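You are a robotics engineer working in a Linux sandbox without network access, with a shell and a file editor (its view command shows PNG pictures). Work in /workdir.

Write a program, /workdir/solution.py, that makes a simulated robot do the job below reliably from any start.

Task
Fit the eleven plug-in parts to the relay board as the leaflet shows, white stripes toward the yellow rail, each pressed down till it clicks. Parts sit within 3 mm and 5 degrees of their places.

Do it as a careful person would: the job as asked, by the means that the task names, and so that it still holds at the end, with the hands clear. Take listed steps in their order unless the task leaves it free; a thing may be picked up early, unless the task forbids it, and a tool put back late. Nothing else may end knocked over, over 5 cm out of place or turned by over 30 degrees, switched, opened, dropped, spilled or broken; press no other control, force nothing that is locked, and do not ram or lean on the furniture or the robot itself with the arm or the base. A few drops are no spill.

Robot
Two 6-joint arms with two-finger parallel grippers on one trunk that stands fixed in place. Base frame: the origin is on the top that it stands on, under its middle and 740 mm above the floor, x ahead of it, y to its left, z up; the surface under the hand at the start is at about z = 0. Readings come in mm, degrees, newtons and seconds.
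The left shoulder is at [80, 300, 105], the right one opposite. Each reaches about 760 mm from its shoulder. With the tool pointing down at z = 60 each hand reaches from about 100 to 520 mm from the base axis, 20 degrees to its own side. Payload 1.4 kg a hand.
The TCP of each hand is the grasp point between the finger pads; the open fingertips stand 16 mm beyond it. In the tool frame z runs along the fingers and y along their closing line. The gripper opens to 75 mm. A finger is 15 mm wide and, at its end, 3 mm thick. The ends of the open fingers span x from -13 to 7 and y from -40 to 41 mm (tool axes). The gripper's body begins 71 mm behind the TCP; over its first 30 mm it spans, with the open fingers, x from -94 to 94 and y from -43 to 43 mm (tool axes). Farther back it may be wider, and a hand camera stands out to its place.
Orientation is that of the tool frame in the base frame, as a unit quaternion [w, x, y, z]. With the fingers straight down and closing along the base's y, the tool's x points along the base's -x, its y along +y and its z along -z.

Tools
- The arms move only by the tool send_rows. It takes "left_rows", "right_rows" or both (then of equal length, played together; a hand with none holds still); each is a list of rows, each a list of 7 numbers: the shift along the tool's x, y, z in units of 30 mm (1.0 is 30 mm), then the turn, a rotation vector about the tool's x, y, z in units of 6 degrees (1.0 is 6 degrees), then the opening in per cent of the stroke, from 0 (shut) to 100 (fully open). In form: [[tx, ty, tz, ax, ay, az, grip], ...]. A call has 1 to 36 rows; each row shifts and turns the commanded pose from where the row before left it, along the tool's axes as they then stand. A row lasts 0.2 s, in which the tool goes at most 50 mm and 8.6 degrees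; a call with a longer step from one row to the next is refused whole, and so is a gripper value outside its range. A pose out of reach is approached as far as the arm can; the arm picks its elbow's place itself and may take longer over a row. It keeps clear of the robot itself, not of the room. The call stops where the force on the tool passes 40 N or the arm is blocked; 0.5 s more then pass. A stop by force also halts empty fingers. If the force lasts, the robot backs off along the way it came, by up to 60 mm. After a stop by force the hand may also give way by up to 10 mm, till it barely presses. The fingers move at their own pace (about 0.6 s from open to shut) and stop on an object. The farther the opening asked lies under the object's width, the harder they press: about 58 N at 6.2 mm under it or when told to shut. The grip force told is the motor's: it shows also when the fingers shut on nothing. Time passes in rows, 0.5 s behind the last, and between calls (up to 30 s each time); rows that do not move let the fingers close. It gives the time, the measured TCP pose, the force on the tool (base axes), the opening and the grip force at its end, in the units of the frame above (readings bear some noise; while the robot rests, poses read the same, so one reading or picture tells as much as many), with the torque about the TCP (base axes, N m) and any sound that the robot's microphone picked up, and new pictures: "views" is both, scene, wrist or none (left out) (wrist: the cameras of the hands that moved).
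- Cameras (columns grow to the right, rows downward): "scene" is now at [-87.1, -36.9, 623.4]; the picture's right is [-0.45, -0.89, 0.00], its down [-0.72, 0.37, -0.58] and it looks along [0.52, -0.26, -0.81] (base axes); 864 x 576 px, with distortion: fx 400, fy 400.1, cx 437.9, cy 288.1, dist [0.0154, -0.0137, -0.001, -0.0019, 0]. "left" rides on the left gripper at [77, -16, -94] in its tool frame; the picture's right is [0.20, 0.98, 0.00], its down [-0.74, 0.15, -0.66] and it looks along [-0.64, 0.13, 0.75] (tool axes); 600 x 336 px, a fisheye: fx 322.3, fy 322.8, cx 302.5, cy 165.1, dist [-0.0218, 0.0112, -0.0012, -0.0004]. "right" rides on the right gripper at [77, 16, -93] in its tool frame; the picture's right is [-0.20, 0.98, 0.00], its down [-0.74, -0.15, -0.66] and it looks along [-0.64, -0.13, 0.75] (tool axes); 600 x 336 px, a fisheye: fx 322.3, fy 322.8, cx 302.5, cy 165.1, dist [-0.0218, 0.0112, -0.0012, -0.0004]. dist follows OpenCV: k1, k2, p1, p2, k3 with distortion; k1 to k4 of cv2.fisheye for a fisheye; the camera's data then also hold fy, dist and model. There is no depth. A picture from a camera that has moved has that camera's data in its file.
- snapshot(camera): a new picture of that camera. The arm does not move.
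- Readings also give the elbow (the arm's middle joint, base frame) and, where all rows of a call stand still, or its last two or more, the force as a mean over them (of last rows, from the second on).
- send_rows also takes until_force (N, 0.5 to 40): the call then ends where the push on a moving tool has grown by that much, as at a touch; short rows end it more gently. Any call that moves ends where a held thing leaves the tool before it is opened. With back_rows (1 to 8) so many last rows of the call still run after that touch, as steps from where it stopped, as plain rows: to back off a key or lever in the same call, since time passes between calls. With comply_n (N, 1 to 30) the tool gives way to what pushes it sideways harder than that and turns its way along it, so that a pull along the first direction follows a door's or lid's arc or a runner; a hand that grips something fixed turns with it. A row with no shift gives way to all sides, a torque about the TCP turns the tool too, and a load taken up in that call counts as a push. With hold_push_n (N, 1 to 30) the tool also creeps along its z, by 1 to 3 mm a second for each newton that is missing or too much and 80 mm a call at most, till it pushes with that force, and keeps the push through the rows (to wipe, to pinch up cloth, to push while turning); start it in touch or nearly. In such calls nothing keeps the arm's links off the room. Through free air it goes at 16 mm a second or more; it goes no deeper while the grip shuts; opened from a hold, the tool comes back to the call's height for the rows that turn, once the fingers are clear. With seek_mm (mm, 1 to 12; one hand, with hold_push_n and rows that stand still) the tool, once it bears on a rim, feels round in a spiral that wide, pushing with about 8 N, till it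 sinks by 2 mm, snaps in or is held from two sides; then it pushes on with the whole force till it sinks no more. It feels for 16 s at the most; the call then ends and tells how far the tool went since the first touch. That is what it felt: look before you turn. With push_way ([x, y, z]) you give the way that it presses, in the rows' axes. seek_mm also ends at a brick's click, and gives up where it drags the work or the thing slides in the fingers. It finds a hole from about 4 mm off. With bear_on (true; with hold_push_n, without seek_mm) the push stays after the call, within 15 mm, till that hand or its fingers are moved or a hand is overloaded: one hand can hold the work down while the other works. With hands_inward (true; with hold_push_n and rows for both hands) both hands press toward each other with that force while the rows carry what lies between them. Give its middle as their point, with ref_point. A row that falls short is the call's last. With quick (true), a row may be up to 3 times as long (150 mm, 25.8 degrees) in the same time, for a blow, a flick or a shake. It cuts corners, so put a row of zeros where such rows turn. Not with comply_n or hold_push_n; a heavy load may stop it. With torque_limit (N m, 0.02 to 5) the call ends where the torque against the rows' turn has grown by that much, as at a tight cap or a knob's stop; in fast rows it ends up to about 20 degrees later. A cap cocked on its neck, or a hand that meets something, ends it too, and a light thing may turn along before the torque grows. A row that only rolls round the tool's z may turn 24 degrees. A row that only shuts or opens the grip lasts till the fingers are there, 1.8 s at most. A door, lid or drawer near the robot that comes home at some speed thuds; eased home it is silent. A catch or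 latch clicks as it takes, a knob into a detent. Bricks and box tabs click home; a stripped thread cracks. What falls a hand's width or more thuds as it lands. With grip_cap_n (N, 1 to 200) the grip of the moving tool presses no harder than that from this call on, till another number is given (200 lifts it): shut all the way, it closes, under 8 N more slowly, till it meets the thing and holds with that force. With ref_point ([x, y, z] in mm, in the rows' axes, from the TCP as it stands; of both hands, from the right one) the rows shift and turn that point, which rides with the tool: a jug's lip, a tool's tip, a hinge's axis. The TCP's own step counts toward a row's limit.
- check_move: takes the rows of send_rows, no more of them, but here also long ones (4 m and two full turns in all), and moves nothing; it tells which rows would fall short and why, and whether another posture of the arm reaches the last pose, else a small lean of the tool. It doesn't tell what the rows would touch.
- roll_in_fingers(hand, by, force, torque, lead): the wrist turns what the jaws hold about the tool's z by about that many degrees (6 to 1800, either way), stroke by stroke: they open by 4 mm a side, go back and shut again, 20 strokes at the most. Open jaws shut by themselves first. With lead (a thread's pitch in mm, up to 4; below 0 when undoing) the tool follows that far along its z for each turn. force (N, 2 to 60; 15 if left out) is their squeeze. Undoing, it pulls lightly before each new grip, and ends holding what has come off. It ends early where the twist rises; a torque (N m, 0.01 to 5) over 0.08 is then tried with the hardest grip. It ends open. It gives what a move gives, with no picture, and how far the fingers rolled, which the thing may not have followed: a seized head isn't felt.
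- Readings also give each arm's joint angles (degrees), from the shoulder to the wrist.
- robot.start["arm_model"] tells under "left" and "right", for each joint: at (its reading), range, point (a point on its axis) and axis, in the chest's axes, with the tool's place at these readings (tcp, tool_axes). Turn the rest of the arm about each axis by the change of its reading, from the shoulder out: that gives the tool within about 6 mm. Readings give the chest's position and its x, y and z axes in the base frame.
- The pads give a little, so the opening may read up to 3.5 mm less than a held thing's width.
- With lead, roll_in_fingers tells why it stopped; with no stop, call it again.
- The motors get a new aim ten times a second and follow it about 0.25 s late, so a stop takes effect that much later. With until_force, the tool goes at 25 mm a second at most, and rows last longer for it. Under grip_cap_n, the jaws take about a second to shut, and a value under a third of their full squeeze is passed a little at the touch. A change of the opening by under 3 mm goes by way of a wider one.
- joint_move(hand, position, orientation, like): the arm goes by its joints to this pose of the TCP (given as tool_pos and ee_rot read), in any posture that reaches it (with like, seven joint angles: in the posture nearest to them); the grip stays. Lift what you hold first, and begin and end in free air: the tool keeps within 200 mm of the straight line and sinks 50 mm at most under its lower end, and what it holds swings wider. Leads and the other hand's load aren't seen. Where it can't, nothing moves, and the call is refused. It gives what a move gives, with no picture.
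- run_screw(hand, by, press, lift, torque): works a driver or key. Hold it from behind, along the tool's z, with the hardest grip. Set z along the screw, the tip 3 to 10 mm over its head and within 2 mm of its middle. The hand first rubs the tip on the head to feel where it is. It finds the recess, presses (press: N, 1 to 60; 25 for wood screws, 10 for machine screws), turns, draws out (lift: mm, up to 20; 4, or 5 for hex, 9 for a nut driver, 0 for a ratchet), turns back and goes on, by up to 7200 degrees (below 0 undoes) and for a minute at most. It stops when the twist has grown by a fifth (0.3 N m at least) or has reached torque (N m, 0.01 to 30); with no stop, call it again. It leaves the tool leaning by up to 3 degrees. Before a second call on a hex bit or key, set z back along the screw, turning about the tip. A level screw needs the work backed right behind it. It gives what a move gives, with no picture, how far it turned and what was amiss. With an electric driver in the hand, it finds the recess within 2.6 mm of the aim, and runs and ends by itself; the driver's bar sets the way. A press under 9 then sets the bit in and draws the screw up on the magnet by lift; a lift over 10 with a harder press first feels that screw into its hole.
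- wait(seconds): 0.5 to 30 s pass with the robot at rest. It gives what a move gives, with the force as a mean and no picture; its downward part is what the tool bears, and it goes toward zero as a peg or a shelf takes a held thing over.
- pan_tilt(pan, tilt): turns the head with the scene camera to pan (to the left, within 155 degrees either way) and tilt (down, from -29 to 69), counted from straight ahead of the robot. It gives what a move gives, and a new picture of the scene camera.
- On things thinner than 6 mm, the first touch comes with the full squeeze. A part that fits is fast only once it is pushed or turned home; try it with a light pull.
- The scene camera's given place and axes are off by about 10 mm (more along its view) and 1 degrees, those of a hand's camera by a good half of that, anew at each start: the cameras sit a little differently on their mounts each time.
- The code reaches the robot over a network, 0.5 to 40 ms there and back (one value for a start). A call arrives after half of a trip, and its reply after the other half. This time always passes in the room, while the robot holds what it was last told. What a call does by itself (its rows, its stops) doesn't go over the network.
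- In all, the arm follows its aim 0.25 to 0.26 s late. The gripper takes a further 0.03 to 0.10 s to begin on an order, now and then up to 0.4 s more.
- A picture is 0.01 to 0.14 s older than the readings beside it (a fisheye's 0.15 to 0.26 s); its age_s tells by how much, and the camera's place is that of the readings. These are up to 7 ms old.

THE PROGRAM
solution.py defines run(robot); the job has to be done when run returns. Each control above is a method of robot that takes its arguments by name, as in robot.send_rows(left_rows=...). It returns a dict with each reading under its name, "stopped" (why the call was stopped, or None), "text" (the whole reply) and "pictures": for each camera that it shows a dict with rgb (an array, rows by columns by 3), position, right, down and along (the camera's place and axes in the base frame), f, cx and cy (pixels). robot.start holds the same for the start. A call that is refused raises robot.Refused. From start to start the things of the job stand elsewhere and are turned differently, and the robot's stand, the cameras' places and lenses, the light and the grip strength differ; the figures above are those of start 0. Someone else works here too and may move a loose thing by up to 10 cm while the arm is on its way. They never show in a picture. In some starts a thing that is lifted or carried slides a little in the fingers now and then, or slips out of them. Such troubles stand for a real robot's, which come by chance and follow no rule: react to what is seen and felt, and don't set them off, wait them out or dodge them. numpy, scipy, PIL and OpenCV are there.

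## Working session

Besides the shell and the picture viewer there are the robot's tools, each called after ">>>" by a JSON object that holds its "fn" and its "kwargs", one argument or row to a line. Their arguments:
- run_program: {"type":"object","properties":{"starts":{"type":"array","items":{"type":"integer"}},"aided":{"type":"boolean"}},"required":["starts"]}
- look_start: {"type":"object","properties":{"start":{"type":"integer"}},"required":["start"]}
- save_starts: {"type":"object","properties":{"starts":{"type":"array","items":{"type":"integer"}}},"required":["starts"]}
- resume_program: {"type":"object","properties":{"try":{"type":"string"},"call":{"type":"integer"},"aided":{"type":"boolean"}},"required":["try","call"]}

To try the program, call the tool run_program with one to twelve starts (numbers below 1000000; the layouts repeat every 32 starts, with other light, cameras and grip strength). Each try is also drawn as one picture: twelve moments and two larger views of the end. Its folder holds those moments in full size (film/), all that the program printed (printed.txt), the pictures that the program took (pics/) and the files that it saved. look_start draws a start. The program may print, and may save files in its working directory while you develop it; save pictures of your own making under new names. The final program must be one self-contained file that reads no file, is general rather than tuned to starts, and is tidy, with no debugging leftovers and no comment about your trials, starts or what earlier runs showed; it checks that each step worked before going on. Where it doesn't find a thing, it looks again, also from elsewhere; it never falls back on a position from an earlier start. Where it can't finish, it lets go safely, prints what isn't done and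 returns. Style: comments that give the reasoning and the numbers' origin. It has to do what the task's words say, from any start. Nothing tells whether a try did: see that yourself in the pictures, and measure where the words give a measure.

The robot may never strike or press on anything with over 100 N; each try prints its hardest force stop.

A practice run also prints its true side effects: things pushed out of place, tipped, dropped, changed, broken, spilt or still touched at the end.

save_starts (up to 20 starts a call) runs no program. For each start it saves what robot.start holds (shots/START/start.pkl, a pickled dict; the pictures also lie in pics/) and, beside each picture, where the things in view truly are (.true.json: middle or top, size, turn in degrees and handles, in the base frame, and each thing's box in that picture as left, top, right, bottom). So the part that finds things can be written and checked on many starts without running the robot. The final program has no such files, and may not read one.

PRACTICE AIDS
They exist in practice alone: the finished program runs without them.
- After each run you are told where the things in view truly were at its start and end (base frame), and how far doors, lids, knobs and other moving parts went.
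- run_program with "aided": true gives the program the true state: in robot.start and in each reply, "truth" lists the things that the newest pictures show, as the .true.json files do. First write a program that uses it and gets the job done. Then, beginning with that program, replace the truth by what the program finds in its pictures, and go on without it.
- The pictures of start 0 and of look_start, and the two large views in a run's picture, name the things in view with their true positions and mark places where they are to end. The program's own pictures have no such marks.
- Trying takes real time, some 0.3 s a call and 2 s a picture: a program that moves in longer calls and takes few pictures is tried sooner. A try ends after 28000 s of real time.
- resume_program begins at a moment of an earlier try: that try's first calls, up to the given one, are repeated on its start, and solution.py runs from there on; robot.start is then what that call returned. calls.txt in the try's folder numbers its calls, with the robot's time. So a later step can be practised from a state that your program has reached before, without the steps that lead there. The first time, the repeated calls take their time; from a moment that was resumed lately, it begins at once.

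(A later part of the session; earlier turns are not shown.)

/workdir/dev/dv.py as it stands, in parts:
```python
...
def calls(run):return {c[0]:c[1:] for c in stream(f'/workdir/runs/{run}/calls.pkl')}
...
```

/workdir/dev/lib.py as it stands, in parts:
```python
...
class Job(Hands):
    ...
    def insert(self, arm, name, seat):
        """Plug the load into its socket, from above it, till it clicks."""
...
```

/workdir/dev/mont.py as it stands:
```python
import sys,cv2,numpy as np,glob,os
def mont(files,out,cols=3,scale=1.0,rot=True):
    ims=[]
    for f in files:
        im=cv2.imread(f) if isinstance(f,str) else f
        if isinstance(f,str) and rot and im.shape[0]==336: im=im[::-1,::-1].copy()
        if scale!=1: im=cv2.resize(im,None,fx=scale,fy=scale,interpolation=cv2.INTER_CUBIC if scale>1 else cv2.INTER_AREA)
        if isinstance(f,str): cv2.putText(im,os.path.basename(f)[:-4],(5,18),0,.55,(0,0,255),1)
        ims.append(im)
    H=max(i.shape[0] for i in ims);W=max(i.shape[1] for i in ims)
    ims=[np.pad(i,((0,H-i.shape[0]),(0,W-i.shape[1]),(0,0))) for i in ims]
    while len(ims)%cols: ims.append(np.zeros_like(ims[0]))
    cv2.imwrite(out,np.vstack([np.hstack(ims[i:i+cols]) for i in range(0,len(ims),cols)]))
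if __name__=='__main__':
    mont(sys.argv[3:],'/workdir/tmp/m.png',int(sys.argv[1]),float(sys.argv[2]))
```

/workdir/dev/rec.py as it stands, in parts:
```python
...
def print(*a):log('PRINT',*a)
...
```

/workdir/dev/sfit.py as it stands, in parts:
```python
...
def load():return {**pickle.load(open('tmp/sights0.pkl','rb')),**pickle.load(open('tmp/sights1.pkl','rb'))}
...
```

>>> {"fn": "run_program", "kwargs": {
  "starts": [1,5,26,4,0,2],
  "aided": true
}}

```text
start 1: the program ran to its end; ended at 921 s after 488 calls; force stops 0; side effects: none; picture: runs/016_start1/film.png
truly, at the start (base frame, mm): blue relay middle [306.0, -33.0, 15.0], turned -90.0 degrees; orange relay middle [557.0, 38.0, 19.0], turned -87.0 degrees; orange relay middle [379.0, 269.0, 19.0], turned -165.0 degrees; blue relay middle [438.0, -532.0, 19.0], turned 160.0 degrees; red fuse middle [201.0, 16.0, 5.0], turned -38.0 degrees; processor module middle [322.0, -368.0, 16.0], turned -99.0 degrees; plug-in buzzer middle [490.0, 46.0, 16.0], turned 131.0 degrees; three-way terminal block middle [459.0, -358.0, 13.0], turned 155.0 degrees; six-way terminal block middle [257.0, -568.0, 13.0], turned -31.0 degrees; four-way terminal block middle [500.0, 209.0, 13.0], turned -119.0 degrees; leaflet middle [591.0, -227.0, 133.0], turned -88.0 degrees; kitting block middle [325.0, -470.0, 6.0], turned -90.0 degrees; kitting block middle [325.0, 70.0, 6.0], turned -90.0 degrees
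truly, at the end (base frame, mm): blue relay middle [381.0, -266.0, 45.0], turned -90.0 degrees; orange relay middle [381.0, -166.0, 45.0], turned -90.0 degrees; orange relay middle [381.0, -216.0, 45.0], turned -90.0 degrees; blue relay middle [381.0, -116.0, 45.0], turned -90.0 degrees; red fuse middle [329.0, -116.0, 40.0], turned 90.0 degrees; yellow fuse middle [329.0, -172.0, 40.0], turned 90.0 degrees; processor module middle [329.0, -236.0, 39.0], turned -90.0 degrees; plug-in buzzer middle [323.0, -298.0, 41.0], turned -90.0 degrees; three-way terminal block middle [278.0, -116.0, 39.0], turned -90.0 degrees; six-way terminal block middle [278.0, -176.0, 39.0], turned -90.0 degrees; four-way terminal block middle [278.0, -240.0, 39.0], turned -90.0 degrees; kitting block middle [325.0, 70.0, 6.0], turned -90.0 degrees; kitting block middle [325.0, -470.0, 6.0], turned -90.0 degrees

start 5: the program ran to its end; ended at 1059 s after 582 calls; force stops 0; side effects: none; picture: runs/016_start5/film.png
truly, at the start (base frame, mm): blue relay middle [328.0, 246.0, 19.0], turned -19.0 degrees; orange relay middle [150.0, 190.0, 19.0], turned -52.0 degrees; orange relay middle [482.0, 157.0, 19.0], turned 132.0 degrees; blue relay middle [223.0, -531.0, 11.0], turned 170.0 degrees; red fuse middle [399.0, 209.0, 5.0], turned -29.0 degrees; yellow fuse middle [424.0, -565.0, 5.0], turned 40.0 degrees; processor module middle [544.0, -484.0, 13.0], turned 2.0 degrees; plug-in buzzer middle [165.0, 27.0, 16.0], turned 24.0 degrees; three-way terminal block middle [457.0, -363.0, 13.0], turned 100.0 degrees; six-way terminal block middle [529.0, -386.0, 13.0], turned -5.0 degrees; four-way terminal block middle [449.0, -20.0, 13.0], turned -19.0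 degrees; kitting block middle [316.0, -471.0, 6.0], turned -85.0 degrees; leaflet middle [597.0, -145.0, 133.0], turned -92.0 degrees; kitting block middle [325.0, 70.0, 6.0], turned -90.0 degrees
truly, at the end (base frame, mm): blue relay middle [381.0, -266.0, 45.0], turned -90.0 degrees; orange relay middle [381.0, -216.0, 45.0], turned -90.0 degrees; orange relay middle [381.0, -166.0, 45.0], turned -90.0 degrees; blue relay middle [381.0, -116.0, 45.0], turned -90.0 degrees; red fuse middle [329.0, -115.0, 40.0], turned 90.0 degrees; yellow fuse middle [329.0, -172.0, 40.0], turned 90.0 degrees; processor module middle [329.0, -236.0, 39.0], turned -90.0 degrees; plug-in buzzer middle [323.0, -298.0, 41.0], turned -90.0 degrees; three-way terminal block middle [278.0, -116.0, 39.0], turned -90.0 degrees; six-way terminal block middle [278.0, -176.0, 39.0], turned -91.0 degrees; four-way terminal block middle [278.0, -240.0, 39.0], turned -90.0 degrees; kitting block middle [325.0, 70.0, 6.0], turned -90.0 degrees; kitting block middle [316.0, -471.0, 6.0], turned -85.0 degrees

start 26: the program ran to its end; ended at 2132 s after 602 calls; force stops 58, the hardest at 40 N; side effects: none; picture: runs/016_start26/film.png
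truly, at the start (base frame, mm): blue relay middle [252.0, 203.0, 19.0], turned -12.0 degrees; orange relay middle [105.0, 122.0, 19.0], turned -104.0 degrees; orange relay middle [310.0, 113.0, 19.0], turned -131.0 degrees; blue relay middle [662.0, -498.0, 19.0], turned -25.0 degrees; red fuse middle [177.0, -117.0, 9.0], turned -60.0 degrees; yellow fuse middle [703.0, -287.0, 5.0], turned -123.0 degrees; processor module middle [614.0, -248.0, 13.0], turned 172.0 degrees; plug-in buzzer middle [180.0, -266.0, 16.0], turned -117.0 degrees; three-way terminal block middle [201.0, -226.0, 13.0], turned -19.0 degrees; six-way terminal block middle [463.0, -337.0, 8.0], turned 47.0 degrees; four-way terminal block middle [377.0, -10.0, 13.0], turned 60.0 degrees; kitting block middle [562.0, -385.0, 6.0], turned -45.0 degrees; leaflet middle [587.0, -2.0, 133.0], turned -49.0 degrees; kitting block middle [180.0, -4.0, 6.0], turned -45.0 degrees
truly, at the end (base frame, mm): blue relay middle [351.0, -95.0, 45.0], turned -45.0 degrees; orange relay middle [387.0, -131.0, 45.0], turned -45.0 degrees; orange relay middle [422.0, -166.0, 45.0], turned -45.0 degrees; blue relay middle [662.0, -498.0, 19.0], turned -25.0 degrees; red fuse middle [314.0, -132.0, 40.0], turned 135.0 degrees; yellow fuse middle [354.0, -172.0, 40.0], turned 135.0 degrees; processor module middle [400.0, -217.0, 39.0], turned -45.0 degrees; plug-in buzzer middle [439.0, -265.0, 41.0], turned -45.0 degrees; three-way terminal block middle [201.0, -226.0, 13.0], turned -19.0 degrees; six-way terminal block middle [462.0, -336.0, 8.0], turned 48.0 degrees; four-way terminal block middle [377.0, -10.0, 13.0], turned 60.0 degrees; kitting block middle [560.0, -373.0, 6.0], turned -41.0 degrees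; kitting block middle [180.0, -4.0, 6.0], turned -45.0 degrees; leaflet middle [587.0, -2.0, 133.0], turned -49.0 degrees
CRASH

start 4: the program ran to its end; ended at 1252 s after 647 calls; force stops 0; side effects: none; picture: runs/016_start4/film.png
truly, at the start (base frame, mm): blue relay middle [19.0, -130.0, 19.0], turned -123.0 degrees; orange relay middle [191.0, -236.0, 19.0], turned -60.0 degrees; orange relay middle [7.0, 87.0, 19.0], turned 70.0 degrees; blue relay middle [291.0, -256.0, 19.0], turned -81.0 degrees; red fuse middle [292.0, 24.0, 5.0], turned 90.0 degrees; yellow fuse middle [430.0, -465.0, 5.0], turned -35.0 degrees; processor module middle [565.0, -248.0, 13.0], turned 119.0 degrees; plug-in buzzer middle [171.0, -128.0, 11.0], turned 92.0 degrees; three-way terminal block middle [682.0, -513.0, 13.0], turned -107.0 degrees; six-way terminal block middle [636.0, -257.0, 13.0], turned 122.0 degrees; four-way terminal block middle [334.0, 148.0, 13.0], turned 35.0 degrees; kitting block middle [562.0, -385.0, 6.0], turned -45.0 degrees; kitting block middle [180.0, -4.0, 6.0], turned -45.0 degrees; leaflet middle [642.0, -68.0, 133.0], turned -43.0 degrees
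truly, at the end (base frame, mm): blue relay middle [458.0, -201.0, 45.0], turned -45.0 degrees; orange relay middle [387.0, -130.0, 45.0], turned -45.0 degrees; orange relay middle [422.0, -166.0, 45.0], turned -45.0 degrees; blue relay middle [351.0, -96.0, 45.0], turned -45.0 degrees; red fuse middle [315.0, -132.0, 40.0], turned 135.0 degrees; yellow fuse middle [354.0, -172.0, 40.0], turned 135.0 degrees; processor module middle [400.0, -217.0, 39.0], turned -45.0 degrees; plug-in buzzer middle [439.0, -265.0, 41.0], turned -46.0 degrees; three-way terminal block middle [279.0, -168.0, 39.0], turned -45.0 degrees; six-way terminal block middle [321.0, -211.0, 39.0], turned -45.0 degrees; four-way terminal block middle [366.0, -256.0, 39.0], turned -45.0 degrees; kitting block middle [180.0, -4.0, 6.0], turned -45.0 degrees

start 0: the program ran to its end; ended at 36 s after 14 calls; force stops 0; side effects: none; picture: runs/016_start0/film.png
truly, at the start (base frame, mm): blue relay middle [231.0, -101.0, 19.0], turned 160.0 degrees; orange relay middle [473.0, -132.0, 19.0], turned -178.0 degrees; orange relay middle [359.0, 140.0, 19.0], turned -80.0 degrees; blue relay middle [538.0, -545.0, 19.0], turned -112.0 degrees; red fuse middle [211.0, -27.0, 5.0], turned -118.0 degrees; yellow fuse middle [386.0, -443.0, 9.0], turned 86.0 degrees; processor module middle [465.0, -698.0, 13.0], turned -38.0 degrees; plug-in buzzer middle [463.0, -197.0, 16.0], turned 47.0 degrees; three-way terminal block middle [344.0, -440.0, 17.0], turned -149.0 degrees; six-way terminal block middle [329.0, -723.0, 13.0], turned -167.0 degrees; four-way terminal block middle [130.0, 91.0, 13.0], turned -64.0 degrees; kitting block middle [325.0, -570.0, 6.0],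 turned -90.0 degrees; kitting block middle [325.0, -30.0, 6.0], turned -90.0 degrees
truly, at the end (base frame, mm): blue relay middle [231.0, -101.0, 19.0], turned 160.0 degrees; orange relay middle [473.0, -132.0, 19.0], turned -178.0 degrees; orange relay middle [359.0, 140.0, 19.0], turned -80.0 degrees; blue relay middle [538.0, -545.0, 19.0], turned -112.0 degrees; yellow fuse middle [386.0, -443.0, 9.0], turned 86.0 degrees; processor module middle [465.0, -698.0, 13.0], turned -38.0 degrees; plug-in buzzer middle [463.0, -197.0, 16.0], turned 47.0 degrees; three-way terminal block middle [344.0, -440.0, 17.0], turned -149.0 degrees; six-way terminal block middle [329.0, -723.0, 13.0], turned -167.0 degrees; kitting block middle [325.0, -570.0, 6.0], turned -90.0 degrees; kitting block middle [325.0, -30.0, 6.0], turned -90.0 degrees; leaflet middle [612.0, -246.0, 133.0], turned -89.0 degrees
CRASH

start 2: the program ran to its end; ended at 1248 s after 673 calls; force stops 0; side effects: none; picture: runs/016_start2/film.png
truly, at the start (base frame, mm): blue relay middle [303.0, -233.0, 19.0], turned 157.0 degrees; orange relay middle [330.0, -101.0, 23.0], turned 51.0 degrees; orange relay middle [76.0, -79.0, 19.0], turned 22.0 degrees; blue relay middle [584.0, -141.0, 19.0], turned 21.0 degrees; red fuse middle [413.0, -12.0, 5.0], turned 131.0 degrees; yellow fuse middle [367.0, -391.0, 5.0], turned -170.0 degrees; processor module middle [404.0, -418.0, 13.0], turned 48.0 degrees; plug-in buzzer middle [250.0, 139.0, 16.0], turned -47.0 degrees; three-way terminal block middle [569.0, -351.0, 14.0], turned -19.0 degrees; six-way terminal block middle [766.0, -350.0, 13.0], turned 19.0 degrees; four-way terminal block middle [450.0,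 -41.0, 13.0], turned -146.0 degrees; kitting block middle [612.0, -457.0, 6.0], turned -25.0 degrees; leaflet middle [599.0, 69.0, 133.0], turned -43.0 degrees; kitting block middle [251.0, -4.0, 6.0], turned -45.0 degrees
truly, at the end (base frame, mm): blue relay middle [422.0, -95.0, 45.0], turned -45.0 degrees; orange relay middle [458.0, -131.0, 45.0], turned -45.0 degrees; orange relay middle [492.0, -166.0, 45.0], turned -45.0 degrees; blue relay middle [529.0, -202.0, 45.0], turned -45.0 degrees; red fuse middle [385.0, -132.0, 40.0], turned 135.0 degrees; yellow fuse middle [425.0, -172.0, 40.0], turned 135.0 degrees; processor module middle [470.0, -217.0, 39.0], turned -45.0 degrees; plug-in buzzer middle [510.0, -265.0, 41.0], turned -45.0 degrees; three-way terminal block middle [349.0, -168.0, 39.0], turned -46.0 degrees; six-way terminal block middle [392.0, -211.0, 39.0], turned -45.0 degrees; four-way terminal block middle [437.0, -256.0, 39.0], turned -45.0 degrees; kitting block middle [251.0, -4.0, 6.0], turned -45.0 degrees; leaflet middle [599.0, 69.0, 133.0], turned -43.0 degrees
```

```bash
cd /workdir; cat runs/016_start0/log.txt | cut -c1-250; echo ------; grep -v "^  load\|^  recheck" runs/016_start26/log.txt | cut -c1-220 | awk 'NR<75' ; tail -30 runs/016_start26/log.txt | cut -c1-200
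```

```text
look round 6 pur(452,-702) blu(241,-115) red(216,-36) ora(368,125) ora(395,131) ora(485,-149) bla(471,-209) blu(538,-561) yel(388,-453) blu(573,-582) 1 0
 X 14 9 calibrate the right arm did not arrive: None
Traceback (most recent call last):
  File "solution.py", line 2833, in run
    try:_run(Rec(robot))
        ~~~~^^^^^^^^^^^^
  File "solution.py", line 2744, in run
    Job(robot).work()
    ~~~~~~~~~~~~~~~^^
  File "solution.py", line 2731, in work
    self.prepare()
    ~~~~~~~~~~~~^^
  File "solution.py", line 2519, in prepare
    self.make_ready(self.fitter)
    ~~~~~~~~~~~~~~~^^^^^^^^^^^^^
  File "solution.py", line 2526, in make_ready
    self.calibrate(arm, 7 if arm is self.fitter else 5)
    ~~~~~~~~~~~~~~^^^^^^^^^^^^^^^^^^^^^^^^^^^^^^^^^^^^^
  File "solution.py", line 2794, in new
    try:r=old(self,*a,**k)
          ~~~^^^^^^^^^^^^^
  File "solution.py", line 1821, in calibrate
    self.go(arm, posture, STROKE)
    ~~~~~~~^^^^^^^^^^^^^^^^^^^^^^
  File "solution.py", line 1722, in go
    raise Setback(f"the {arm.hand} arm did not arrive: {arm.reply['stopped']}")
<run_path>.Setback: the right arm did not arrive: None

== end cpu 5
------
look round 6 blu(273,191) ora(131,108) ora(333,98) red(188,-134) blu(684,-516) gre(476,-352) gre(390,-25) yel(704,-297) pur(613,-262) gre(211,-239) 2 1
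calibrated right 7 pic 13 [ 1.  3.  8.  2.  9. 17.  9.] [  3.  -14.2  -3.4   0.1  -0.1  -0.2] [ 0.8 -0.8 -0.1 -2.5  1.4 -1.6]
look round 16 blu(272,193) ora(126,110) ora(332,97) red(186,-135) blu(686,-520) gre(476,-355) gre(390,-27) yel(705,-300) pur(614,-265) gre(210,-242) 2 1
== BZ1 call 26 pic 17 t 81 cpu 10
look round 20 blu(272,193) ora(127,111) ora(332,97) red(186,-135) blu(684,-519) gre(476,-355) gre(390,-26) yel(705,-300) pur(613,-264) gre(210,-241) 2 1
calibrated left 5 pic 26 [1. 2. 2. 2. 2.] [  9.6 -13.8  -4.6   0.5  -0.6  -1.2] [ 0.6 -0.6  0.7 -1.1 -1.  -2.7]
PRINT setback at BZ1: the right arm did not arrive: None
look round 34 blu(275,196) ora(130,113) ora(329,95) red(184,-137) blu(679,-520) gre(472,-356) gre(386,-28) yel(701,-301) pur(609,-265) gre(208,-243) 2 0
inspect 44 black [ 196.1 -278.6   12. ] -> buzzer [ 179.1 -279.3   16.2] yaw -117 tilt 1 | true plug-in b [180.0, -266.0, 16.0] -117.0 0
inspect 46 green [ 216.9 -240.5   12. ] -> 3-way terminal block [ 200.8 -238.    13. ] yaw -19 tilt 0 | true three-way [201.0, -226.0, 13.0] -19.0 0
  picked 98 right  width 18.5 of 19.5 [ 0.   5.2 20.9] [ 0.   0.2 -1. ]
  push 111 buzzer True 3:2.4 o3:1.1 7:-0.4! end [ 0.2  0.5 -0.4  0.1  0.3  0.1] F [-2.7 -1.3  5.7] z [ 0.1  0.1 -1. ]
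== U1 call 114 pic 50 t 293 cpu 40
inspect 52 purple [ 631.1 -268.2   12. ] -> processor module [ 615.7 -261.7   12.8] yaw 171 tilt 1 | true processor [614.0, -248.0, 13.0] 172.0 0
  picked 124 right  width 24.0 of 24.4 [-5.   0.   5.5] [-0.5  0.  -0.9]
  approach 131 short 4.9 [-4.3  2.6  5.1]
  set down 134
  picked 142 right  width 38.6 of 40.0 [-0. -1. 16.] [ 0.  0. -1.]
  push 155 processor module True 3:7.1 o3:6.0 7:5.2 12:3.3 17:0.0! end [0.6 0.2 0.  0.1 0.2 0.2] F [ 1.1  1.3 17. ] z [-0. -0. -1.]
== F1 call 158 pic 60 t 361 cpu 51
look round 63 blu(276,197) ora(134,114) ora(329,95) red(183,-137) blu(680,-521) gre(472,-356) gre(386,-28) yel(700,-302) 2 0
inspect 65 red [ 183.6 -137.9   12. ] -> red fuse [ 177.4 -131.3   10.3] yaw -60 tilt 107 | true red fuse [177.0, -117.0, 9.0] -60.0 109
  picked 175 right  width 28.0 of 30.0 [-0. -2. 18.] [-0.  -1.   0.3]
  approach 182 short 5.5 [ 3.2 -0.4  6.8]
  set down 185
 X 187 70 recheck the red fuse is not where it was -0.45/0.67/-193
 X 187 70 pick the red fuse is not where it was -0.45/0.67/-193
PRINT setback at F1: the red fuse is not where it was
look round 73 blu(276,197) ora(135,114) ora(328,95) blu(679,-520) gre(472,-356) gre(386,-28) red(256,-436) yel(701,-301) 2 0
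inspect 76 red [ 256.6 -436.7   12. ] -> red fuse [ 248.8 -435.7    4.5] yaw 164 tilt 88 | true red fuse [249.0, -423.0, 5.0] 164.0 88
 X 199 77 recheck the red fuse is not where it was -0.25/0.70/-28
 X 199 77 pick the red fuse is not where it was -0.25/0.70/-28
PRINT setback at F1: the red fuse is not where it was
look round 80 blu(276,197) ora(130,114) ora(329,95) blu(681,-520) gre(471,-356) gre(387,-28) yel(700,-301) red(256,-436) 2 0
inspect 83 red [ 256.5 -436.6   12. ] -> red fuse [ 248.7 -436.7    4.5] yaw -16 tilt 88 | true red fuse [249.0, -423.0, 5.0] 164.0 88
  picked 218 right  width 27.9 of 30.0 [ 0.  2. 18.] [0.  1.  0.3]
  approach 225 short 6.6 [-2.1 -4.9  8.6]
  set down 228
  approach 234 short 3.0 [ 3.3 18.2 32.1]
  picked 240 right  width 29.2 of 30.0 [-0.  -1.  19.5] [ 0.   0.7 -0.7]
  push 252 red fuse True 3:5.7 o3:4.6 7:2.4 12:-3.5! end [-1.4 -4.  -4.  -1.4  0.8 -0.1] F [1.8 0.7 9.7] z [ 0.5  0.5 -0.7]
== F2 call 255 pic 91 t 552 cpu 86
inspect 93 yellow [ 701.  -301.7   12. ] -> yellow fuse [ 704.7 -301.3    8. ] yaw 57 tilt 89 | true yellow fu [703.0, -287.0, 5.0] -123.0 88
  picked 269 right  width 29.0 of 30.0 [-0.  -1.  19.5] [ 0.   0.6 -0.8]
PRINT setback at F2: the yellow fuse cannot go anywhere as it is held
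  approach 275 short 2.6 [ 3.3 -2.6  3.7]
  aside 277 [ 187.8 -174.3    4.4]
inspect 98 yellow [ 187.8 -174.3    4.4] -> yellow fuse [ 177.  -173.6    4.7] yaw 87 tilt 89 | true yellow fu [177.0, -159.0, 5.0] -94.0 88
  picked 289 right  width 27.6 of 30.0 [ 0.   2.  14.2] [ 0.   1.  -0.3]
  approach 296 short 6.5 [-1.3 10.1  8.2]
  set down 299
 X 302 102 pick the right arm did not arrive: None 0.95/0.84/898
PRINT setback at F2: the right arm did not arrive: None
 X 305 102 pick the right arm did not arrive: None 0.95/0.84/898
PRINT setback at F2: the right arm did not arrive: None
  picked 315 right  width 27.4 of 30.0 [ 0.   2.  14.2] [ 0.   1.  -0.3]
  approach 323 short 5.8 [1.  0.7 6.5]
  set down 326
  approach 333 short 4.4 [ 18.  -10.7  36.7]
 X 334 107 pick the fingers met something 4 mm early 0.95/0.79/917
PRINT setback at F2: the fingers met something 4 mm early
inspect 109 yellow [ 260.9 -439.2    4.3] -> yellow fuse [ 245.4 -437.4    4.5] yaw -60 tilt 87 | true yellow fu [245.0, -422.0, 5.0] -60.0 88
  picked 346 right  width 29.1 of 30.0 [ 0.   0.  20.2] [-0.  -0.9 -0.5]
   ! 359 {'stopped': '2 (right hand): the arm was blocked; the commanded pose is now the measured one'}
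   ! 360 {'stopped': '6 (right hand): the arm was blocked; the commanded pose is now the measured one', 'heard': 'snap'}
  push 360 yellow fuse True 3:4.8 o3:3.9 7:1.9 12:-2.8 17:0.7 22:-1.2! end [-0.3  0.1 -1.3 -0.4  0.4 -0. ] F [-8.4 -3.7  8.3] z [ 0.6  0.6 -0.5]
== K1 call 362 pic 113 t 750 cpu 127
inspect 118 blue [276.4 197.3  12. ] -> blue relay [265.3 277.6  19.2] yaw -12 tilt 0 | true blue rela [263.0, 291.0, 19.0] -13.0 0
 X 374 118 pick no free way 0.91/0.89/892
PRINT setback at K1: no free way
  picked 381 left  width 25.9 of 27.0 [ 2.   0.  17.2] [ 0.3  0.  -1. ]
  push 397 blue relay True 3:7.5 o3:4.6 7:1.9 12:0.5 17:-3.4! end [-0.7  0.9 -3.4  0.1  0.4  0.1] F [ 1.  -1.2 15.9] z [ 0.2 -0.2 -1. ]
== K2 call 400 pic 122 t 819 cpu 142
inspect 124 orange [131. 114.  12.] -> orange relay [105.6 109.1  19.2] yaw -104 tilt 1 | true orange re [105.0, 122.0, 19.0] -104.0 0
PRINT setback at X3: the right arm did not arrive: stopped in row 1 (right hand): the force on the tool passed its limit at 40 N (the readings are from after the stop); the commanded pose is now the m
   ! 598 {'stopped': '1 (right hand): the force on the tool passed its limit at 40 N (the readings are'}
 X 598 173 inspect the right arm did not arrive: stopped in row 1 (right hand): the force on the tool passed its limit at 40 N (the readings are from after the stop); the commanded pose is now the mea
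PRINT setback at X3: the right arm did not arrive: stopped in row 1 (right hand): the force on the tool passed its limit at 40 N (the readings are from after the stop); the commanded pose is now the m
   ! 599 {'stopped': '1 (right hand): the arm was blocked (hand on something outside); the commanded p'}
 X 599 173 inspect the right arm did not arrive: stopped in row 1 (right hand): the arm was blocked (hand on something outside); the commanded pose is now the measured one 0.41/0.46/596
PRINT setback at X3: the right arm did not arrive: stopped in row 1 (right hand): the arm was blocked (hand on something outside); the commanded pose is now the measured one
   ! 600 {'stopped': '1 (right hand): the force on the tool passed its limit at 40 N (the readings are'}
 X 600 173 inspect the right arm did not arrive: stopped in row 1 (right hand): the force on the tool passed its limit at 40 N (the readings are from after the stop); the commanded pose is now the mea
PRINT setback at X3: the right arm did not arrive: stopped in row 1 (right hand): the force on the tool passed its limit at 40 N (the readings are from after the stop); the commanded pose is now the m
   ! 601 {'stopped': '1 (right hand): the force on the tool passed its limit at 40 N (the readings are'}
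 X 601 173 inspect the right arm did not arrive: stopped in row 1 (right hand): the force on the tool passed its limit at 40 N (the readings are from after the stop); the commanded pose is now the mea
PRINT setback at X3: the right arm did not arrive: stopped in row 1 (right hand): the force on the tool passed its limit at 40 N (the readings are from after the stop); the commanded pose is now the m
PRINT X3 is not done: the 4-way terminal block could not be fitted
   ! 602 {'stopped': '1 (right hand): the force on the tool passed its limit at 40 N (the readings are'}
Traceback (most recent call last):
  File "solution.py", line 2833, in run
    try:_run(Rec(robot))
        ~~~~^^^^^^^^^^^^
  File "solution.py", line 2744, in run
    Job(robot).work()
    ~~~~~~~~~~~~~~~^^
  File "solution.py", line 2740, in work
    self.park(arm)
    ~~~~~~~~~^^^^^
  File "solution.py", line 1735, in park
    raise Setback(f"the {arm.hand} arm cannot be drawn back")
<run_path>.Setback: the right arm cannot be drawn back

== end cpu 247
```

```bash
cd /workdir; for s in 1 5 4 2; do echo "#### $s"; grep "PRINT\|^ X\|^   !\|None$\|approach\|aside\|rough\|dragged\|False" runs/016_start$s/log.txt | cut -c1-200; done
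```

```text
#### 1
inspect 46 red [199.  13.  12.] -> None
  picked 203 left rough width 26.5 of 30.0 [-5.6 -0.7 13.3] [-0.7 -0.1 -0.7]
  approach 207 short 4.4 [  3.9 -13.6   7.6]
  aside 209 [174.5 -66.8  17.2]
inspect 83 orange [386.9 213.4  12. ] -> None
  approach 309 short 5.4 [  1.9 -11.4   6.2]
  push 455 4-way terminal block False 3:9.4 o3:9.0 7:8.0 12:7.4 o3:8.7 7:7.5 12:6.8 o3:9.1 7:8.1 12:7.2 end [ 1.5  3.3  7.4  1.3 -0.1 -1.1] F [-2.8 -1.6 16.3] z [ 0.   0.8 -0.6]
  push 474 4-way terminal block False 3:9.5 o3:9.5 7:8.2 12:7.8 o3:9.1 7:7.8 12:7.3 o3:9.4 7:8.0 12:7.2 end [ 0.6  4.8  7.4  1.6  0.3 -1.5] F [-0.7 -2.9 17.3] z [ 0.   0.8 -0.6]
#### 5
  approach 74 short 6.1 [ 5.5 13.   9.3]
 X 156 47 recheck the yellow fuse is not where it was -0.95/0.00/-579
 X 156 47 pick the yellow fuse is not where it was -0.95/0.00/-579
PRINT setback at F2: the yellow fuse is not where it was
  approach 177 short 6.0 [-2.1 -7.4  7.9]
  approach 186 short 3.5 [-5.2 -4.6 11.9]
  approach 218 short 12.6 [ 1.3 -0.7 15.3]
 X 219 60 pick the fingers met something 13 mm early 0.95/0.93/1294
PRINT setback at K1: the fingers met something 13 mm early
  approach 231 short 11.7 [-1.2  0.9 12.1]
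 X 232 64 pick the fingers met something 12 mm early 0.93/0.92/1250
PRINT setback at K1: the fingers met something 12 mm early
  approach 255 short 4.4 [-3.4 -1.1  6.1]
  approach 309 short 5.0 [0.4 7.2 6.8]
 X 350 87 pick the right arm did not arrive: None 0.83/0.37/983
PRINT setback at K3: the right arm did not arrive: None
 X 353 87 pick the right arm did not arrive: None 0.83/0.37/983
PRINT setback at K3: the right arm did not arrive: None
  load 95 False [-1.3 -0.  -0.6 -0.3 -0.4 -0. ] 0.80/0.18/882 0.95/0.24/1062
PRINT setback at K4: the blue relay sits amiss in the fingers
  approach 394 short 4.3 [-0.7 -6.   5.1]
  aside 396 [170.4 -27.9  18.8]
  approach 483 short 6.3 [ 1.9 -5.2  8.3]
  push 515 6-way terminal block False 3:10.4 o3:10.2 7:9.5 12:9.1 o3:10.3 7:9.8 12:9.5 o3:9.9 7:9.5 12:9.2 end [-1.6 -3.9  9.2 -1.1  0.2  0.4] F [ 0.   3.  21.7] z [ 0. -0. -1.]
  load 126 False [ 0.  -0.  -0.1  0.  -0.3  0.2] 0.47/0.21/51 0.56/0.18/60
PRINT setback at X3: the 4-way terminal block sits amiss in the fingers
  approach 550 short 5.6 [-2.8  2.   6.2]
  aside 552 [ 169.9 -587.    13.8]
#### 4
  approach 52 short 11.4 [-2.2 -1.7 11.7]
  approach 138 short 4.6 [5.2 1.3 6.7]
  approach 147 short 4.5 [ 8.6  4.3 19.4]
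 X 148 52 pick the fingers met something 4 mm early 0.92/0.84/916
PRINT setback at F1: the fingers met something 4 mm early
  approach 158 short 6.3 [11.6  5.4 25.8]
 X 159 55 pick the fingers met something 6 mm early 0.93/0.83/920
PRINT setback at F1: the fingers met something 6 mm early
  approach 178 short 4.9 [-0.4 -0.1  7.7]
  approach 187 short 5.0 [ 3.1 20.6 29.5]
 X 188 62 pick the fingers met something 5 mm early 0.92/0.83/906
PRINT setback at F1: the fingers met something 5 mm early
  approach 198 short 4.8 [ 0.7 31.2 35.1]
 X 199 65 pick the fingers met something 5 mm early 0.91/0.83/912
PRINT setback at F1: the fingers met something 5 mm early
  approach 216 short 6.3 [-4.4 -7.6 11.4]
  approach 254 short 7.3 [ 7.7  1.7 23.3]
 X 255 78 pick the fingers met something 7 mm early 0.93/0.77/915
PRINT setback at F2: the fingers met something 7 mm early
inspect 107 orange [-26.1  73.9  12. ] -> None
 X 480 138 recheck the 6-way terminal block is not where it was -0.58/0.01/-440
 X 480 138 pick the 6-way terminal block is not where it was -0.58/0.01/-440
PRINT setback at X2: the 6-way terminal block is not where it was
inspect 140 green [ 526.6 -190.5   12. ] -> None
  picked 495 right rough width 14.7 of 20.0 [-3.2 -2.1  6. ] [-0.4 -0.2 -0.9]
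  approach 499 short 3.7 [-2.1  1.1  4.4]
  aside 501 [ 226.5 -472.2   12.1]
  approach 527 short 4.1 [3.7 5.7 6.5]
  approach 538 short 7.3 [ 5.1 18.8 48.9]
 X 539 153 pick the fingers met something 7 mm early 0.98/0.44/961
PRINT setback at X2: the fingers met something 7 mm early
  approach 560 short 5.5 [ 2.3 -7.6  8.4]
 X 592 165 pick the right arm did not arrive: None 1.00/0.80/398
PRINT setback at X3: the right arm did not arrive: None
  approach 610 short 6.2 [ 3.6 15.7 11.5]
 X 616 169 pick the right arm did not arrive: None 1.00/0.83/784
PRINT setback at X3: the right arm did not arrive: None
 X 619 169 pick the right arm did not arrive: None 1.00/0.83/784
PRINT setback at X3: the right arm did not arrive: None
#### 2
 X 50 25 pick the right arm did not arrive: None
PRINT setback at BZ1: the right arm did not arrive: None
  load 27 False [-0.3  0.1  1.   0.3  2.4  0.1] 0.64/0.25/499 0.59/0.24/524
PRINT setback at BZ1: the buzzer sits amiss in the fingers
  approach 65 short 4.0 [2.4 7.1 5.9]
  aside 67 [ 140.9 -132.6   16.2]
  picked 143 right rough width 29.8 of 32.0 [ 0.2 -2.7 22.3] [-0.  -1.   0.1]
  approach 147 short 4.6 [-6.1  0.9  5.6]
  aside 149 [ 248.1 -407.3    5.1]
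   ! 164 {'stopped': '15 (right hand): the held thing left the tool; the commanded pose is now the mea'}
 X 164 50 set_down the red fuse has slipped out 0.91/0.51/800
PRINT setback at F1: the red fuse has slipped out
  approach 182 short 6.4 [0.1 0.5 7.1]
  approach 192 short 4.5 [15.6 -2.6 41.8]
 X 193 57 pick the fingers met something 5 mm early 0.92/0.79/900
PRINT setback at F1: the fingers met something 5 mm early
  approach 237 short 4.9 [10.9 -3.3  7.1]
  approach 246 short 5.2 [ 1.1  6.3 15. ]
 X 247 68 pick the fingers met something 5 mm early 0.95/0.79/926
PRINT setback at F2: the fingers met something 5 mm early
  load 107 False [ 0.5 -0.1  0.2 -0.4  0.1  0.1] 0.49/0.18/52 0.60/0.26/65
PRINT setback at X1: the 3-way terminal block sits amiss in the fingers
  approach 424 short 4.0 [-5.4  0.2  4.6]
  aside 426 [ 284.3 -315.8   12.3]
  dragged 471 right [-65.   0.   0.] [ 0.8  0.2 -0.6] [-0.1 -0.9 -0.4] [ -2.8  42.1  79.2  13.4 -13.3 -69.7]
  picked 485 right rough width 14.3 of 22.0 [ 4.8 -3.6 10.2] [-0.6 -0.4 -0.7]
  aside 489 [ 287.1 -314.9    7.4]
  approach 500 short 10.4 [ 2.1  0.4 12.9]
 X 501 122 pick the fingers met something 10 mm early 0.90/0.59/486
PRINT setback at X2: the fingers met something 10 mm early
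  approach 521 short 9.9 [-19.4   2.7  38.4]
 X 524 129 recheck the 6-way terminal block is not where it was -0.41/0.00/-41
 X 524 129 set_down the 6-way terminal block is not where it was -0.41/0.00/-41
PRINT setback at X2: the 6-way terminal block is not where it was
  approach 545 short 5.7 [ 8.4 -5.2  6.6]
  approach 554 short 10.1 [ 0.2 -0.2 10.3]
 X 555 137 pick the fingers met something 10 mm early 0.92/0.59/495
PRINT setback at X2: the fingers met something 10 mm early
  approach 578 short 5.2 [4.3 1.9 8.8]
  push 610 6-way terminal block False 3:10.0 o3:10.1 7:9.2 12:8.9 o3:9.6 7:9.2 12:8.4 o3:9.6 7:9.0 12:8.6 end [-2.   0.9  8.6  1.3 -0.2 -0.6] F [ 2.4  0.7 17.3] z [-0.  0. -1.]
  approach 642 short 7.1 [-0.3  9.5  8.6]
```

```bash
cd /workdir; export OMP_NUM_THREADS=1 OPENBLAS_NUM_THREADS=1; cat dev/dv.py | head -70; cat > tmp/a1.py <<'EOF'
import sys; sys.path.insert(0,'dev')
from dv import *
for r in ['016_start0','016_start26','016_start5','016_start4','016_start2','016_start1']:
    f=open(f'runs/{r}/calls.pkl','rb')
    while True:
        try:n,name,k,rep=pickle.load(f)
        except EOFError:break
        ks=[q for q in rep if 'out of reach' in q]
        if ks:
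            h='right' if 'right_rows' in k else 'left'
            print(r,n,len(k[h+'_rows']),[(q,str(rep[q])[:260]) for q in ks],rep[h+'_joint angles'])
EOF
python3 tmp/a1.py | cut -c1-520 | head -40
```

```text
import os,sys,pickle,json,glob,time
os.environ['OMP_NUM_THREADS']='1';os.environ['OPENBLAS_NUM_THREADS']='1'
sys.path.insert(0,'/workdir/dev');os.chdir('/workdir')
from lib import *
import lib
from mont import mont
np.set_printoptions(precision=2,suppress=True,linewidth=200)
def shot(s): return pickle.load(open(f'/workdir/shots/{s}/start.pkl','rb'))
def truth(s):
    seen={}
    for c in ['scene','right','left']:
        for th in json.load(open(f'/workdir/shots/{s}/pics/000_{c}.true.json'))['things']: seen.setdefault((th['name'],tuple(th['centre'])),th)
    return list(seen.values())
def show(P,pts=(),sc=2,crop=None,gamma=.8):
    im=P.rgb;o=np.zeros(2)
    if crop is not None:
        c,r=crop;o=np.round(c).astype(int)-r
        im=np.pad(im,((2*r,2*r),(2*r,2*r),(0,0)))[max(0,o[1]+2*r):max(0,o[1]+4*r),max(0,o[0]+2*r):max(0,o[0]+4*r)]
        if im.shape[:2]!=(2*r,2*r): im=np.zeros((2*r,2*r,3),np.float32)
    im=cv2.resize(im[:,:,::-1],None,fx=sc,fy=sc,interpolation=cv2.INTER_CUBIC)
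    im=np.clip((np.maximum(im,0)/255.)**gamma*255,0,255).astype(np.uint8)
    for uv,col in zip(pts,[(0,0,255),(255,0,255),(0,255,255),(255,255,0)]*9):
        for u in np.reshape(uv,(-1,2))-o:
            if np.abs(u).max()<5000:cv2.circle(im,(int((u[0]+.5)*sc*16-8),int((u[1]+.5)*sc*16-8)),12,col,-1,cv2.LINE_AA,4)
    return im
def outline(P,S,T,others=()):
    e=Edges(P,S,T,others);return P.project(apply(T,e.local))
def label(im,t,y=14): 
    cv2.putText(im,str(t),(3,y),0,.45,(0,0,0),3);cv2.putText(im,str(t),(3,y),0,.45,(255,255,255),1);return im
def rec(run): return pickle.load(open(f'/workdir/runs/{run}/rec.pkl','rb'))
def pic(d,tints=None):
    P=Picture.__new__(Picture);P.__dict__.update(d);P.fingers=[];P.weighed=False
    if P.camera!='scene':P.finger_shape=finger_shape(round(P.width,1));P.fingers=[(P.finger_shape,P.tool)]
    if tints:P.balance(tints[P.camera])
    return P
class Stub:
    def __init__(s,start):s.start=start;s.truth=None
def cell_of(D):
    c=Cell(Stub(D['start']))
    for h in c.arms:c.arms[h].errors=D['errors'][h].copy()
    c.survey.mounts={k:v.copy() for k,v in D['mounts'].items()};c.tints=D['tints']
    c.board=Thing('board',BOARD,D['board'],doubt=2);c.leaflet=Thing('l',LEAFLET,D['leaflet'],doubt=5);c.wall=D['wall']
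    return c
RUNS8=[f'008_start{s}' for s in(1,2,6,18,21,31)]
def part_views(runs=RUNS8):
    out=[]
    for run in runs:
        D=rec(run)
        for i,p in enumerate(D['pics']):
            if isinstance(p['tag'],tuple):
                P=pic(p,D['tints']);P.run=run;P.i=i;P.t=p['tag'][1];P.c=np.array(P.t['centre']);out.append(P)
    return out
NAME={'plug-in buzzer':'buzzer','three-way terminal block':'3-way terminal block','four-way terminal block':'4-way terminal block','six-way terminal block':'6-way terminal block'}
def kind_of(t):return KINDS[NAME.get(t['name'],t['name'])]
def kinds_like(k):return [q for q in KINDS.values() if q.colour==k.colour]
def wire(P,k,T):
    S=k.shape;pts=apply(T,S.edge_points);d=np.linalg.norm(pts-P.eye,axis=1)
    return P.project(pts[cast([(S,T)],P.eye,unit(pts-P.eye))[0]>d-.5])
def stream(path):
    f=open(path,'rb')
    while True:
        try:yield pickle.load(f)
        except EOFError:return
def calls(run):return {c[0]:c[1:] for c in stream(f'/workdir/runs/{run}/calls.pkl')}
def notes(run):return list(stream(f'/workdir/runs/{run}/notes.pkl'))
def P_(run,no):
    d=pickle.load(open(f'/workdir/runs/{run}/p/{no}.pkl','rb'));P=pic(d);P.balance(d['tint'] if d['tint'] is not None else log_chroma(BENCH_COLOUR));return P
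def shapeof(n):return {'kitting block':KITTING_BLOCK,'leaflet':LEAFLET,'board':BOARD}.get(n) or KINDS[n].shape
def load_state(path):
    class U(pickle.Unpickler):
016_start0 12 35 [('right hand out of reach, approached as far as the arm can', "row 18 (row 18: the arm would meet the robot's body; short by 8.0 mm and 7.0 degrees)")] [-2.7, -61.7, 0.0, 147.7, 34.2, 89.1, -19.4]
016_start0 13 19 [('right hand out of reach, approached as far as the arm can', "row 1 (row 1: the arm would meet the robot's body; short by 8.0 mm and 7.0 degrees)")] [-2.7, -61.7, 0.0, 147.7, 34.2, 89.1, -19.4]
016_start0 14 19 [('right hand out of reach, approached as far as the arm can', "row 1 (row 1: the arm would meet the robot's body; short by 8.0 mm and 7.0 degrees)")] [-2.7, -61.7, 0.0, 147.7, 34.2, 89.1, -19.4]
016_start26 55 36 [('right hand out of reach, approached as far as the arm can', "row 36 (row 36: the arm would meet the robot's body; short by 4.0 mm and 2.0 degrees)")] [-61.0, -48.3, 0.0, 135.1, 81.0, 88.5, 106.6]
016_start26 56 2 [('right hand out of reach, approached as far as the arm can', "row 1 (row 1: the arm would meet the robot's body; short by 5.0 mm and 3.0 degrees)")] [-62.3, -48.4, 0.0, 135.1, 81.0, 88.2, 105.9]
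016_start26 57 2 [('right hand out of reach, approached as far as the arm can', "row 1 (row 1: the arm would meet the robot's body; short by 5.0 mm and 3.0 degrees)")] [-62.3, -48.4, 0.0, 135.1, 81.0, 88.2, 105.9]
016_start26 81 14 [('right hand out of reach, approached as far as the arm can', "row 7 (row 7: the arm would meet the robot's body; short by 7.0 mm and 5.0 degrees)")] [-57.0, -30.1, 0.0, 136.2, 81.4, 76.6, 75.3]
016_start26 300 34 [('right hand out of reach, approached as far as the arm can', "row 15 (row 15: the arm would meet the robot's body; short by 1.0 mm and 3.0 degrees)")] [94.5, -33.9, 0.0, 134.9, 57.4, 110.8, 7.5]
016_start26 301 19 [('right hand out of reach, approached as far as the arm can', "row 1 (row 1: the arm would meet the robot's body; short by 2.0 mm and 7.0 degrees)")] [94.5, -33.9, 0.0, 134.9, 57.4, 110.8, 7.5]
016_start26 302 19 [('right hand out of reach, approached as far as the arm can', "row 1 (row 1: the arm would meet the robot's body; short by 2.0 mm and 7.0 degrees)")] [94.5, -33.9, 0.0, 134.9, 57.4, 110.8, 7.5]
016_start26 303 19 [('right hand out of reach, approached as far as the arm can', "row 1 (row 1: the arm would meet the robot's body; short by 2.0 mm and 7.0 degrees)")] [94.5, -33.9, 0.0, 134.9, 57.4, 110.8, 7.5]
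016_start26 304 19 [('right hand out of reach, approached as far as the arm can', "row 1 (row 1: the arm would meet the robot's body; short by 2.0 mm and 7.0 degrees)")] [94.5, -33.9, 0.0, 134.9, 57.4, 110.8, 7.5]
016_start26 305 19 [('right hand out of reach, approached as far as the arm can', "row 1 (row 1: the arm would meet the robot's body; short by 3.0 mm and 7.0 degrees)")] [94.5, -33.9, 0.0, 134.9, 57.4, 110.8, 7.5]
016_start5 348 4 [('right hand out of reach, approached as far as the arm can', 'row 3 (row 3: the arm would meet the other arm; short by 27.0 mm and 1.0 degrees)')] [76.3, 43.5, 0.0, 52.1, 74.5, 72.3, -53.3]
016_start5 349 2 [('right hand out of reach, approached as far as the arm can', 'row 1 (row 1: the arm would meet the other arm; short by 30.0 mm and 2.0 degrees)')] [76.3, 43.5, 0.0, 52.1, 74.5, 72.3, -53.3]
016_start5 350 2 [('right hand out of reach, approached as far as the arm can', 'row 1 (row 1: the arm would meet the other arm; short by 31.0 mm and 2.0 degrees)')] [76.3, 43.5, 0.0, 52.1, 74.5, 72.3, -53.3]
016_start5 351 14 [('right hand out of reach, approached as far as the arm can', 'row 1 (row 1: the arm would meet the other arm; short by 3.0 mm and 7.0 degrees)')] [76.3, 43.9, 0.0, 51.4, 75.0, 72.3, -53.3]
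016_start5 352 14 [('right hand out of reach, approached as far as the arm can', 'row 1 (row 1: the arm would meet the other arm; short by 3.0 mm and 7.0 degrees)')] [76.3, 43.9, 0.0, 51.4, 75.0, 72.3, -53.3]
016_start5 353 14 [('right hand out of reach, approached as far as the arm can', 'row 1 (row 1: the arm would meet the other arm; short by 3.0 mm and 7.0 degrees)')] [76.3, 43.9, 0.0, 51.4, 75.0, 72.3, -53.3]
016_start4 590 15 [('right hand out of reach, approached as far as the arm can', 'row 13 (row 13: the arm would meet the other arm; short by 5.0 mm and 0.0 degrees)')] [57.3, 40.3, 0.0, 57.7, 55.1, 99.7, 17.8]
016_start4 591 3 [('right hand out of reach, approached as far as the arm can', 'row 1 (row 1: the arm would meet the other arm; short by 24.0 mm and 1.0 degrees)')] [57.4, 40.3, 0.0, 57.7, 55.2, 99.7, 17.7]
016_start4 592 3 [('right hand out of reach, approached as far as the arm can', 'row 1 (row 1: the arm would meet the other arm; short by 25.0 mm and 1.0 degrees)')] [57.4, 40.3, 0.0, 57.7, 55.2, 99.7, 17.7]
016_start4 614 18 [('right hand out of reach, approached as far as the arm can', 'row 17 (row 17: the arm would meet the other arm; short by 11.0 mm and 0.0 degrees)')] [73.1, 48.9, 0.0, 40.1, 83.0, 98.8, 68.5]
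016_start4 615 2 [('right hand out of reach, approached as far as the arm can', 'row 1 (row 1: the arm would meet the other arm; short by 17.0 mm and 1.0 degrees)')] [73.1, 48.9, 0.0, 40.1, 82.9, 98.7, 68.5]
016_start4 616 2 [('right hand out of reach, approached as far as the arm can', 'row 1 (row 1: the arm would meet the other arm; short by 16.0 mm and 1.0 degrees)')] [73.1, 48.9, 0.0, 40.1, 82.9, 98.7, 68.5]
016_start4 617 14 [('right hand out of reach, approached as far as the arm can', 'row 1 (row 1: the arm would meet the other arm; short by 2.0 mm and 6.0 degrees)')] [73.0, 50.0, 0.0, 38.1, 83.8, 98.7, 68.0]
016_start4 618 14 [('right hand out of reach, approached as far as the arm can', 'row 1 (row 1: the arm would meet the other arm; short by 3.0 mm and 7.0 degrees)')] [73.2, 50.1, 0.0, 37.9, 84.0, 98.8, 68.0]
016_start4 619 13 [('right hand out of reach, approached as far as the arm can', 'row 1 (row 1: the arm would meet the other arm; short by 3.0 mm and 7.0 degrees)')] [73.2, 50.1, 0.0, 37.9, 84.0, 98.8, 68.0]
016_start2 48 36 [('right hand out of reach, approached as far as the arm can', 'row 35 (row 35: the arm would meet the other arm; short by 24.0 mm and 1.0 degrees)')] [66.2, 35.5, 0.0, 65.8, 63.0, 97.8, 22.0]
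016_start2 49 2 [('right hand out of reach, approached as far as the arm can', 'row 1 (row 1: the arm would meet the other arm; short by 25.0 mm and 1.0 degrees)')] [66.2, 35.5, 0.0, 65.8, 63.0, 97.8, 22.0]
016_start2 50 2 [('right hand out of reach, approached as far as the arm can', 'row 1 (row 1: the arm would meet the other arm; short by 27.0 mm and 1.0 degrees)')] [66.2, 35.5, 0.0, 65.8, 63.0, 97.8, 22.0]
```

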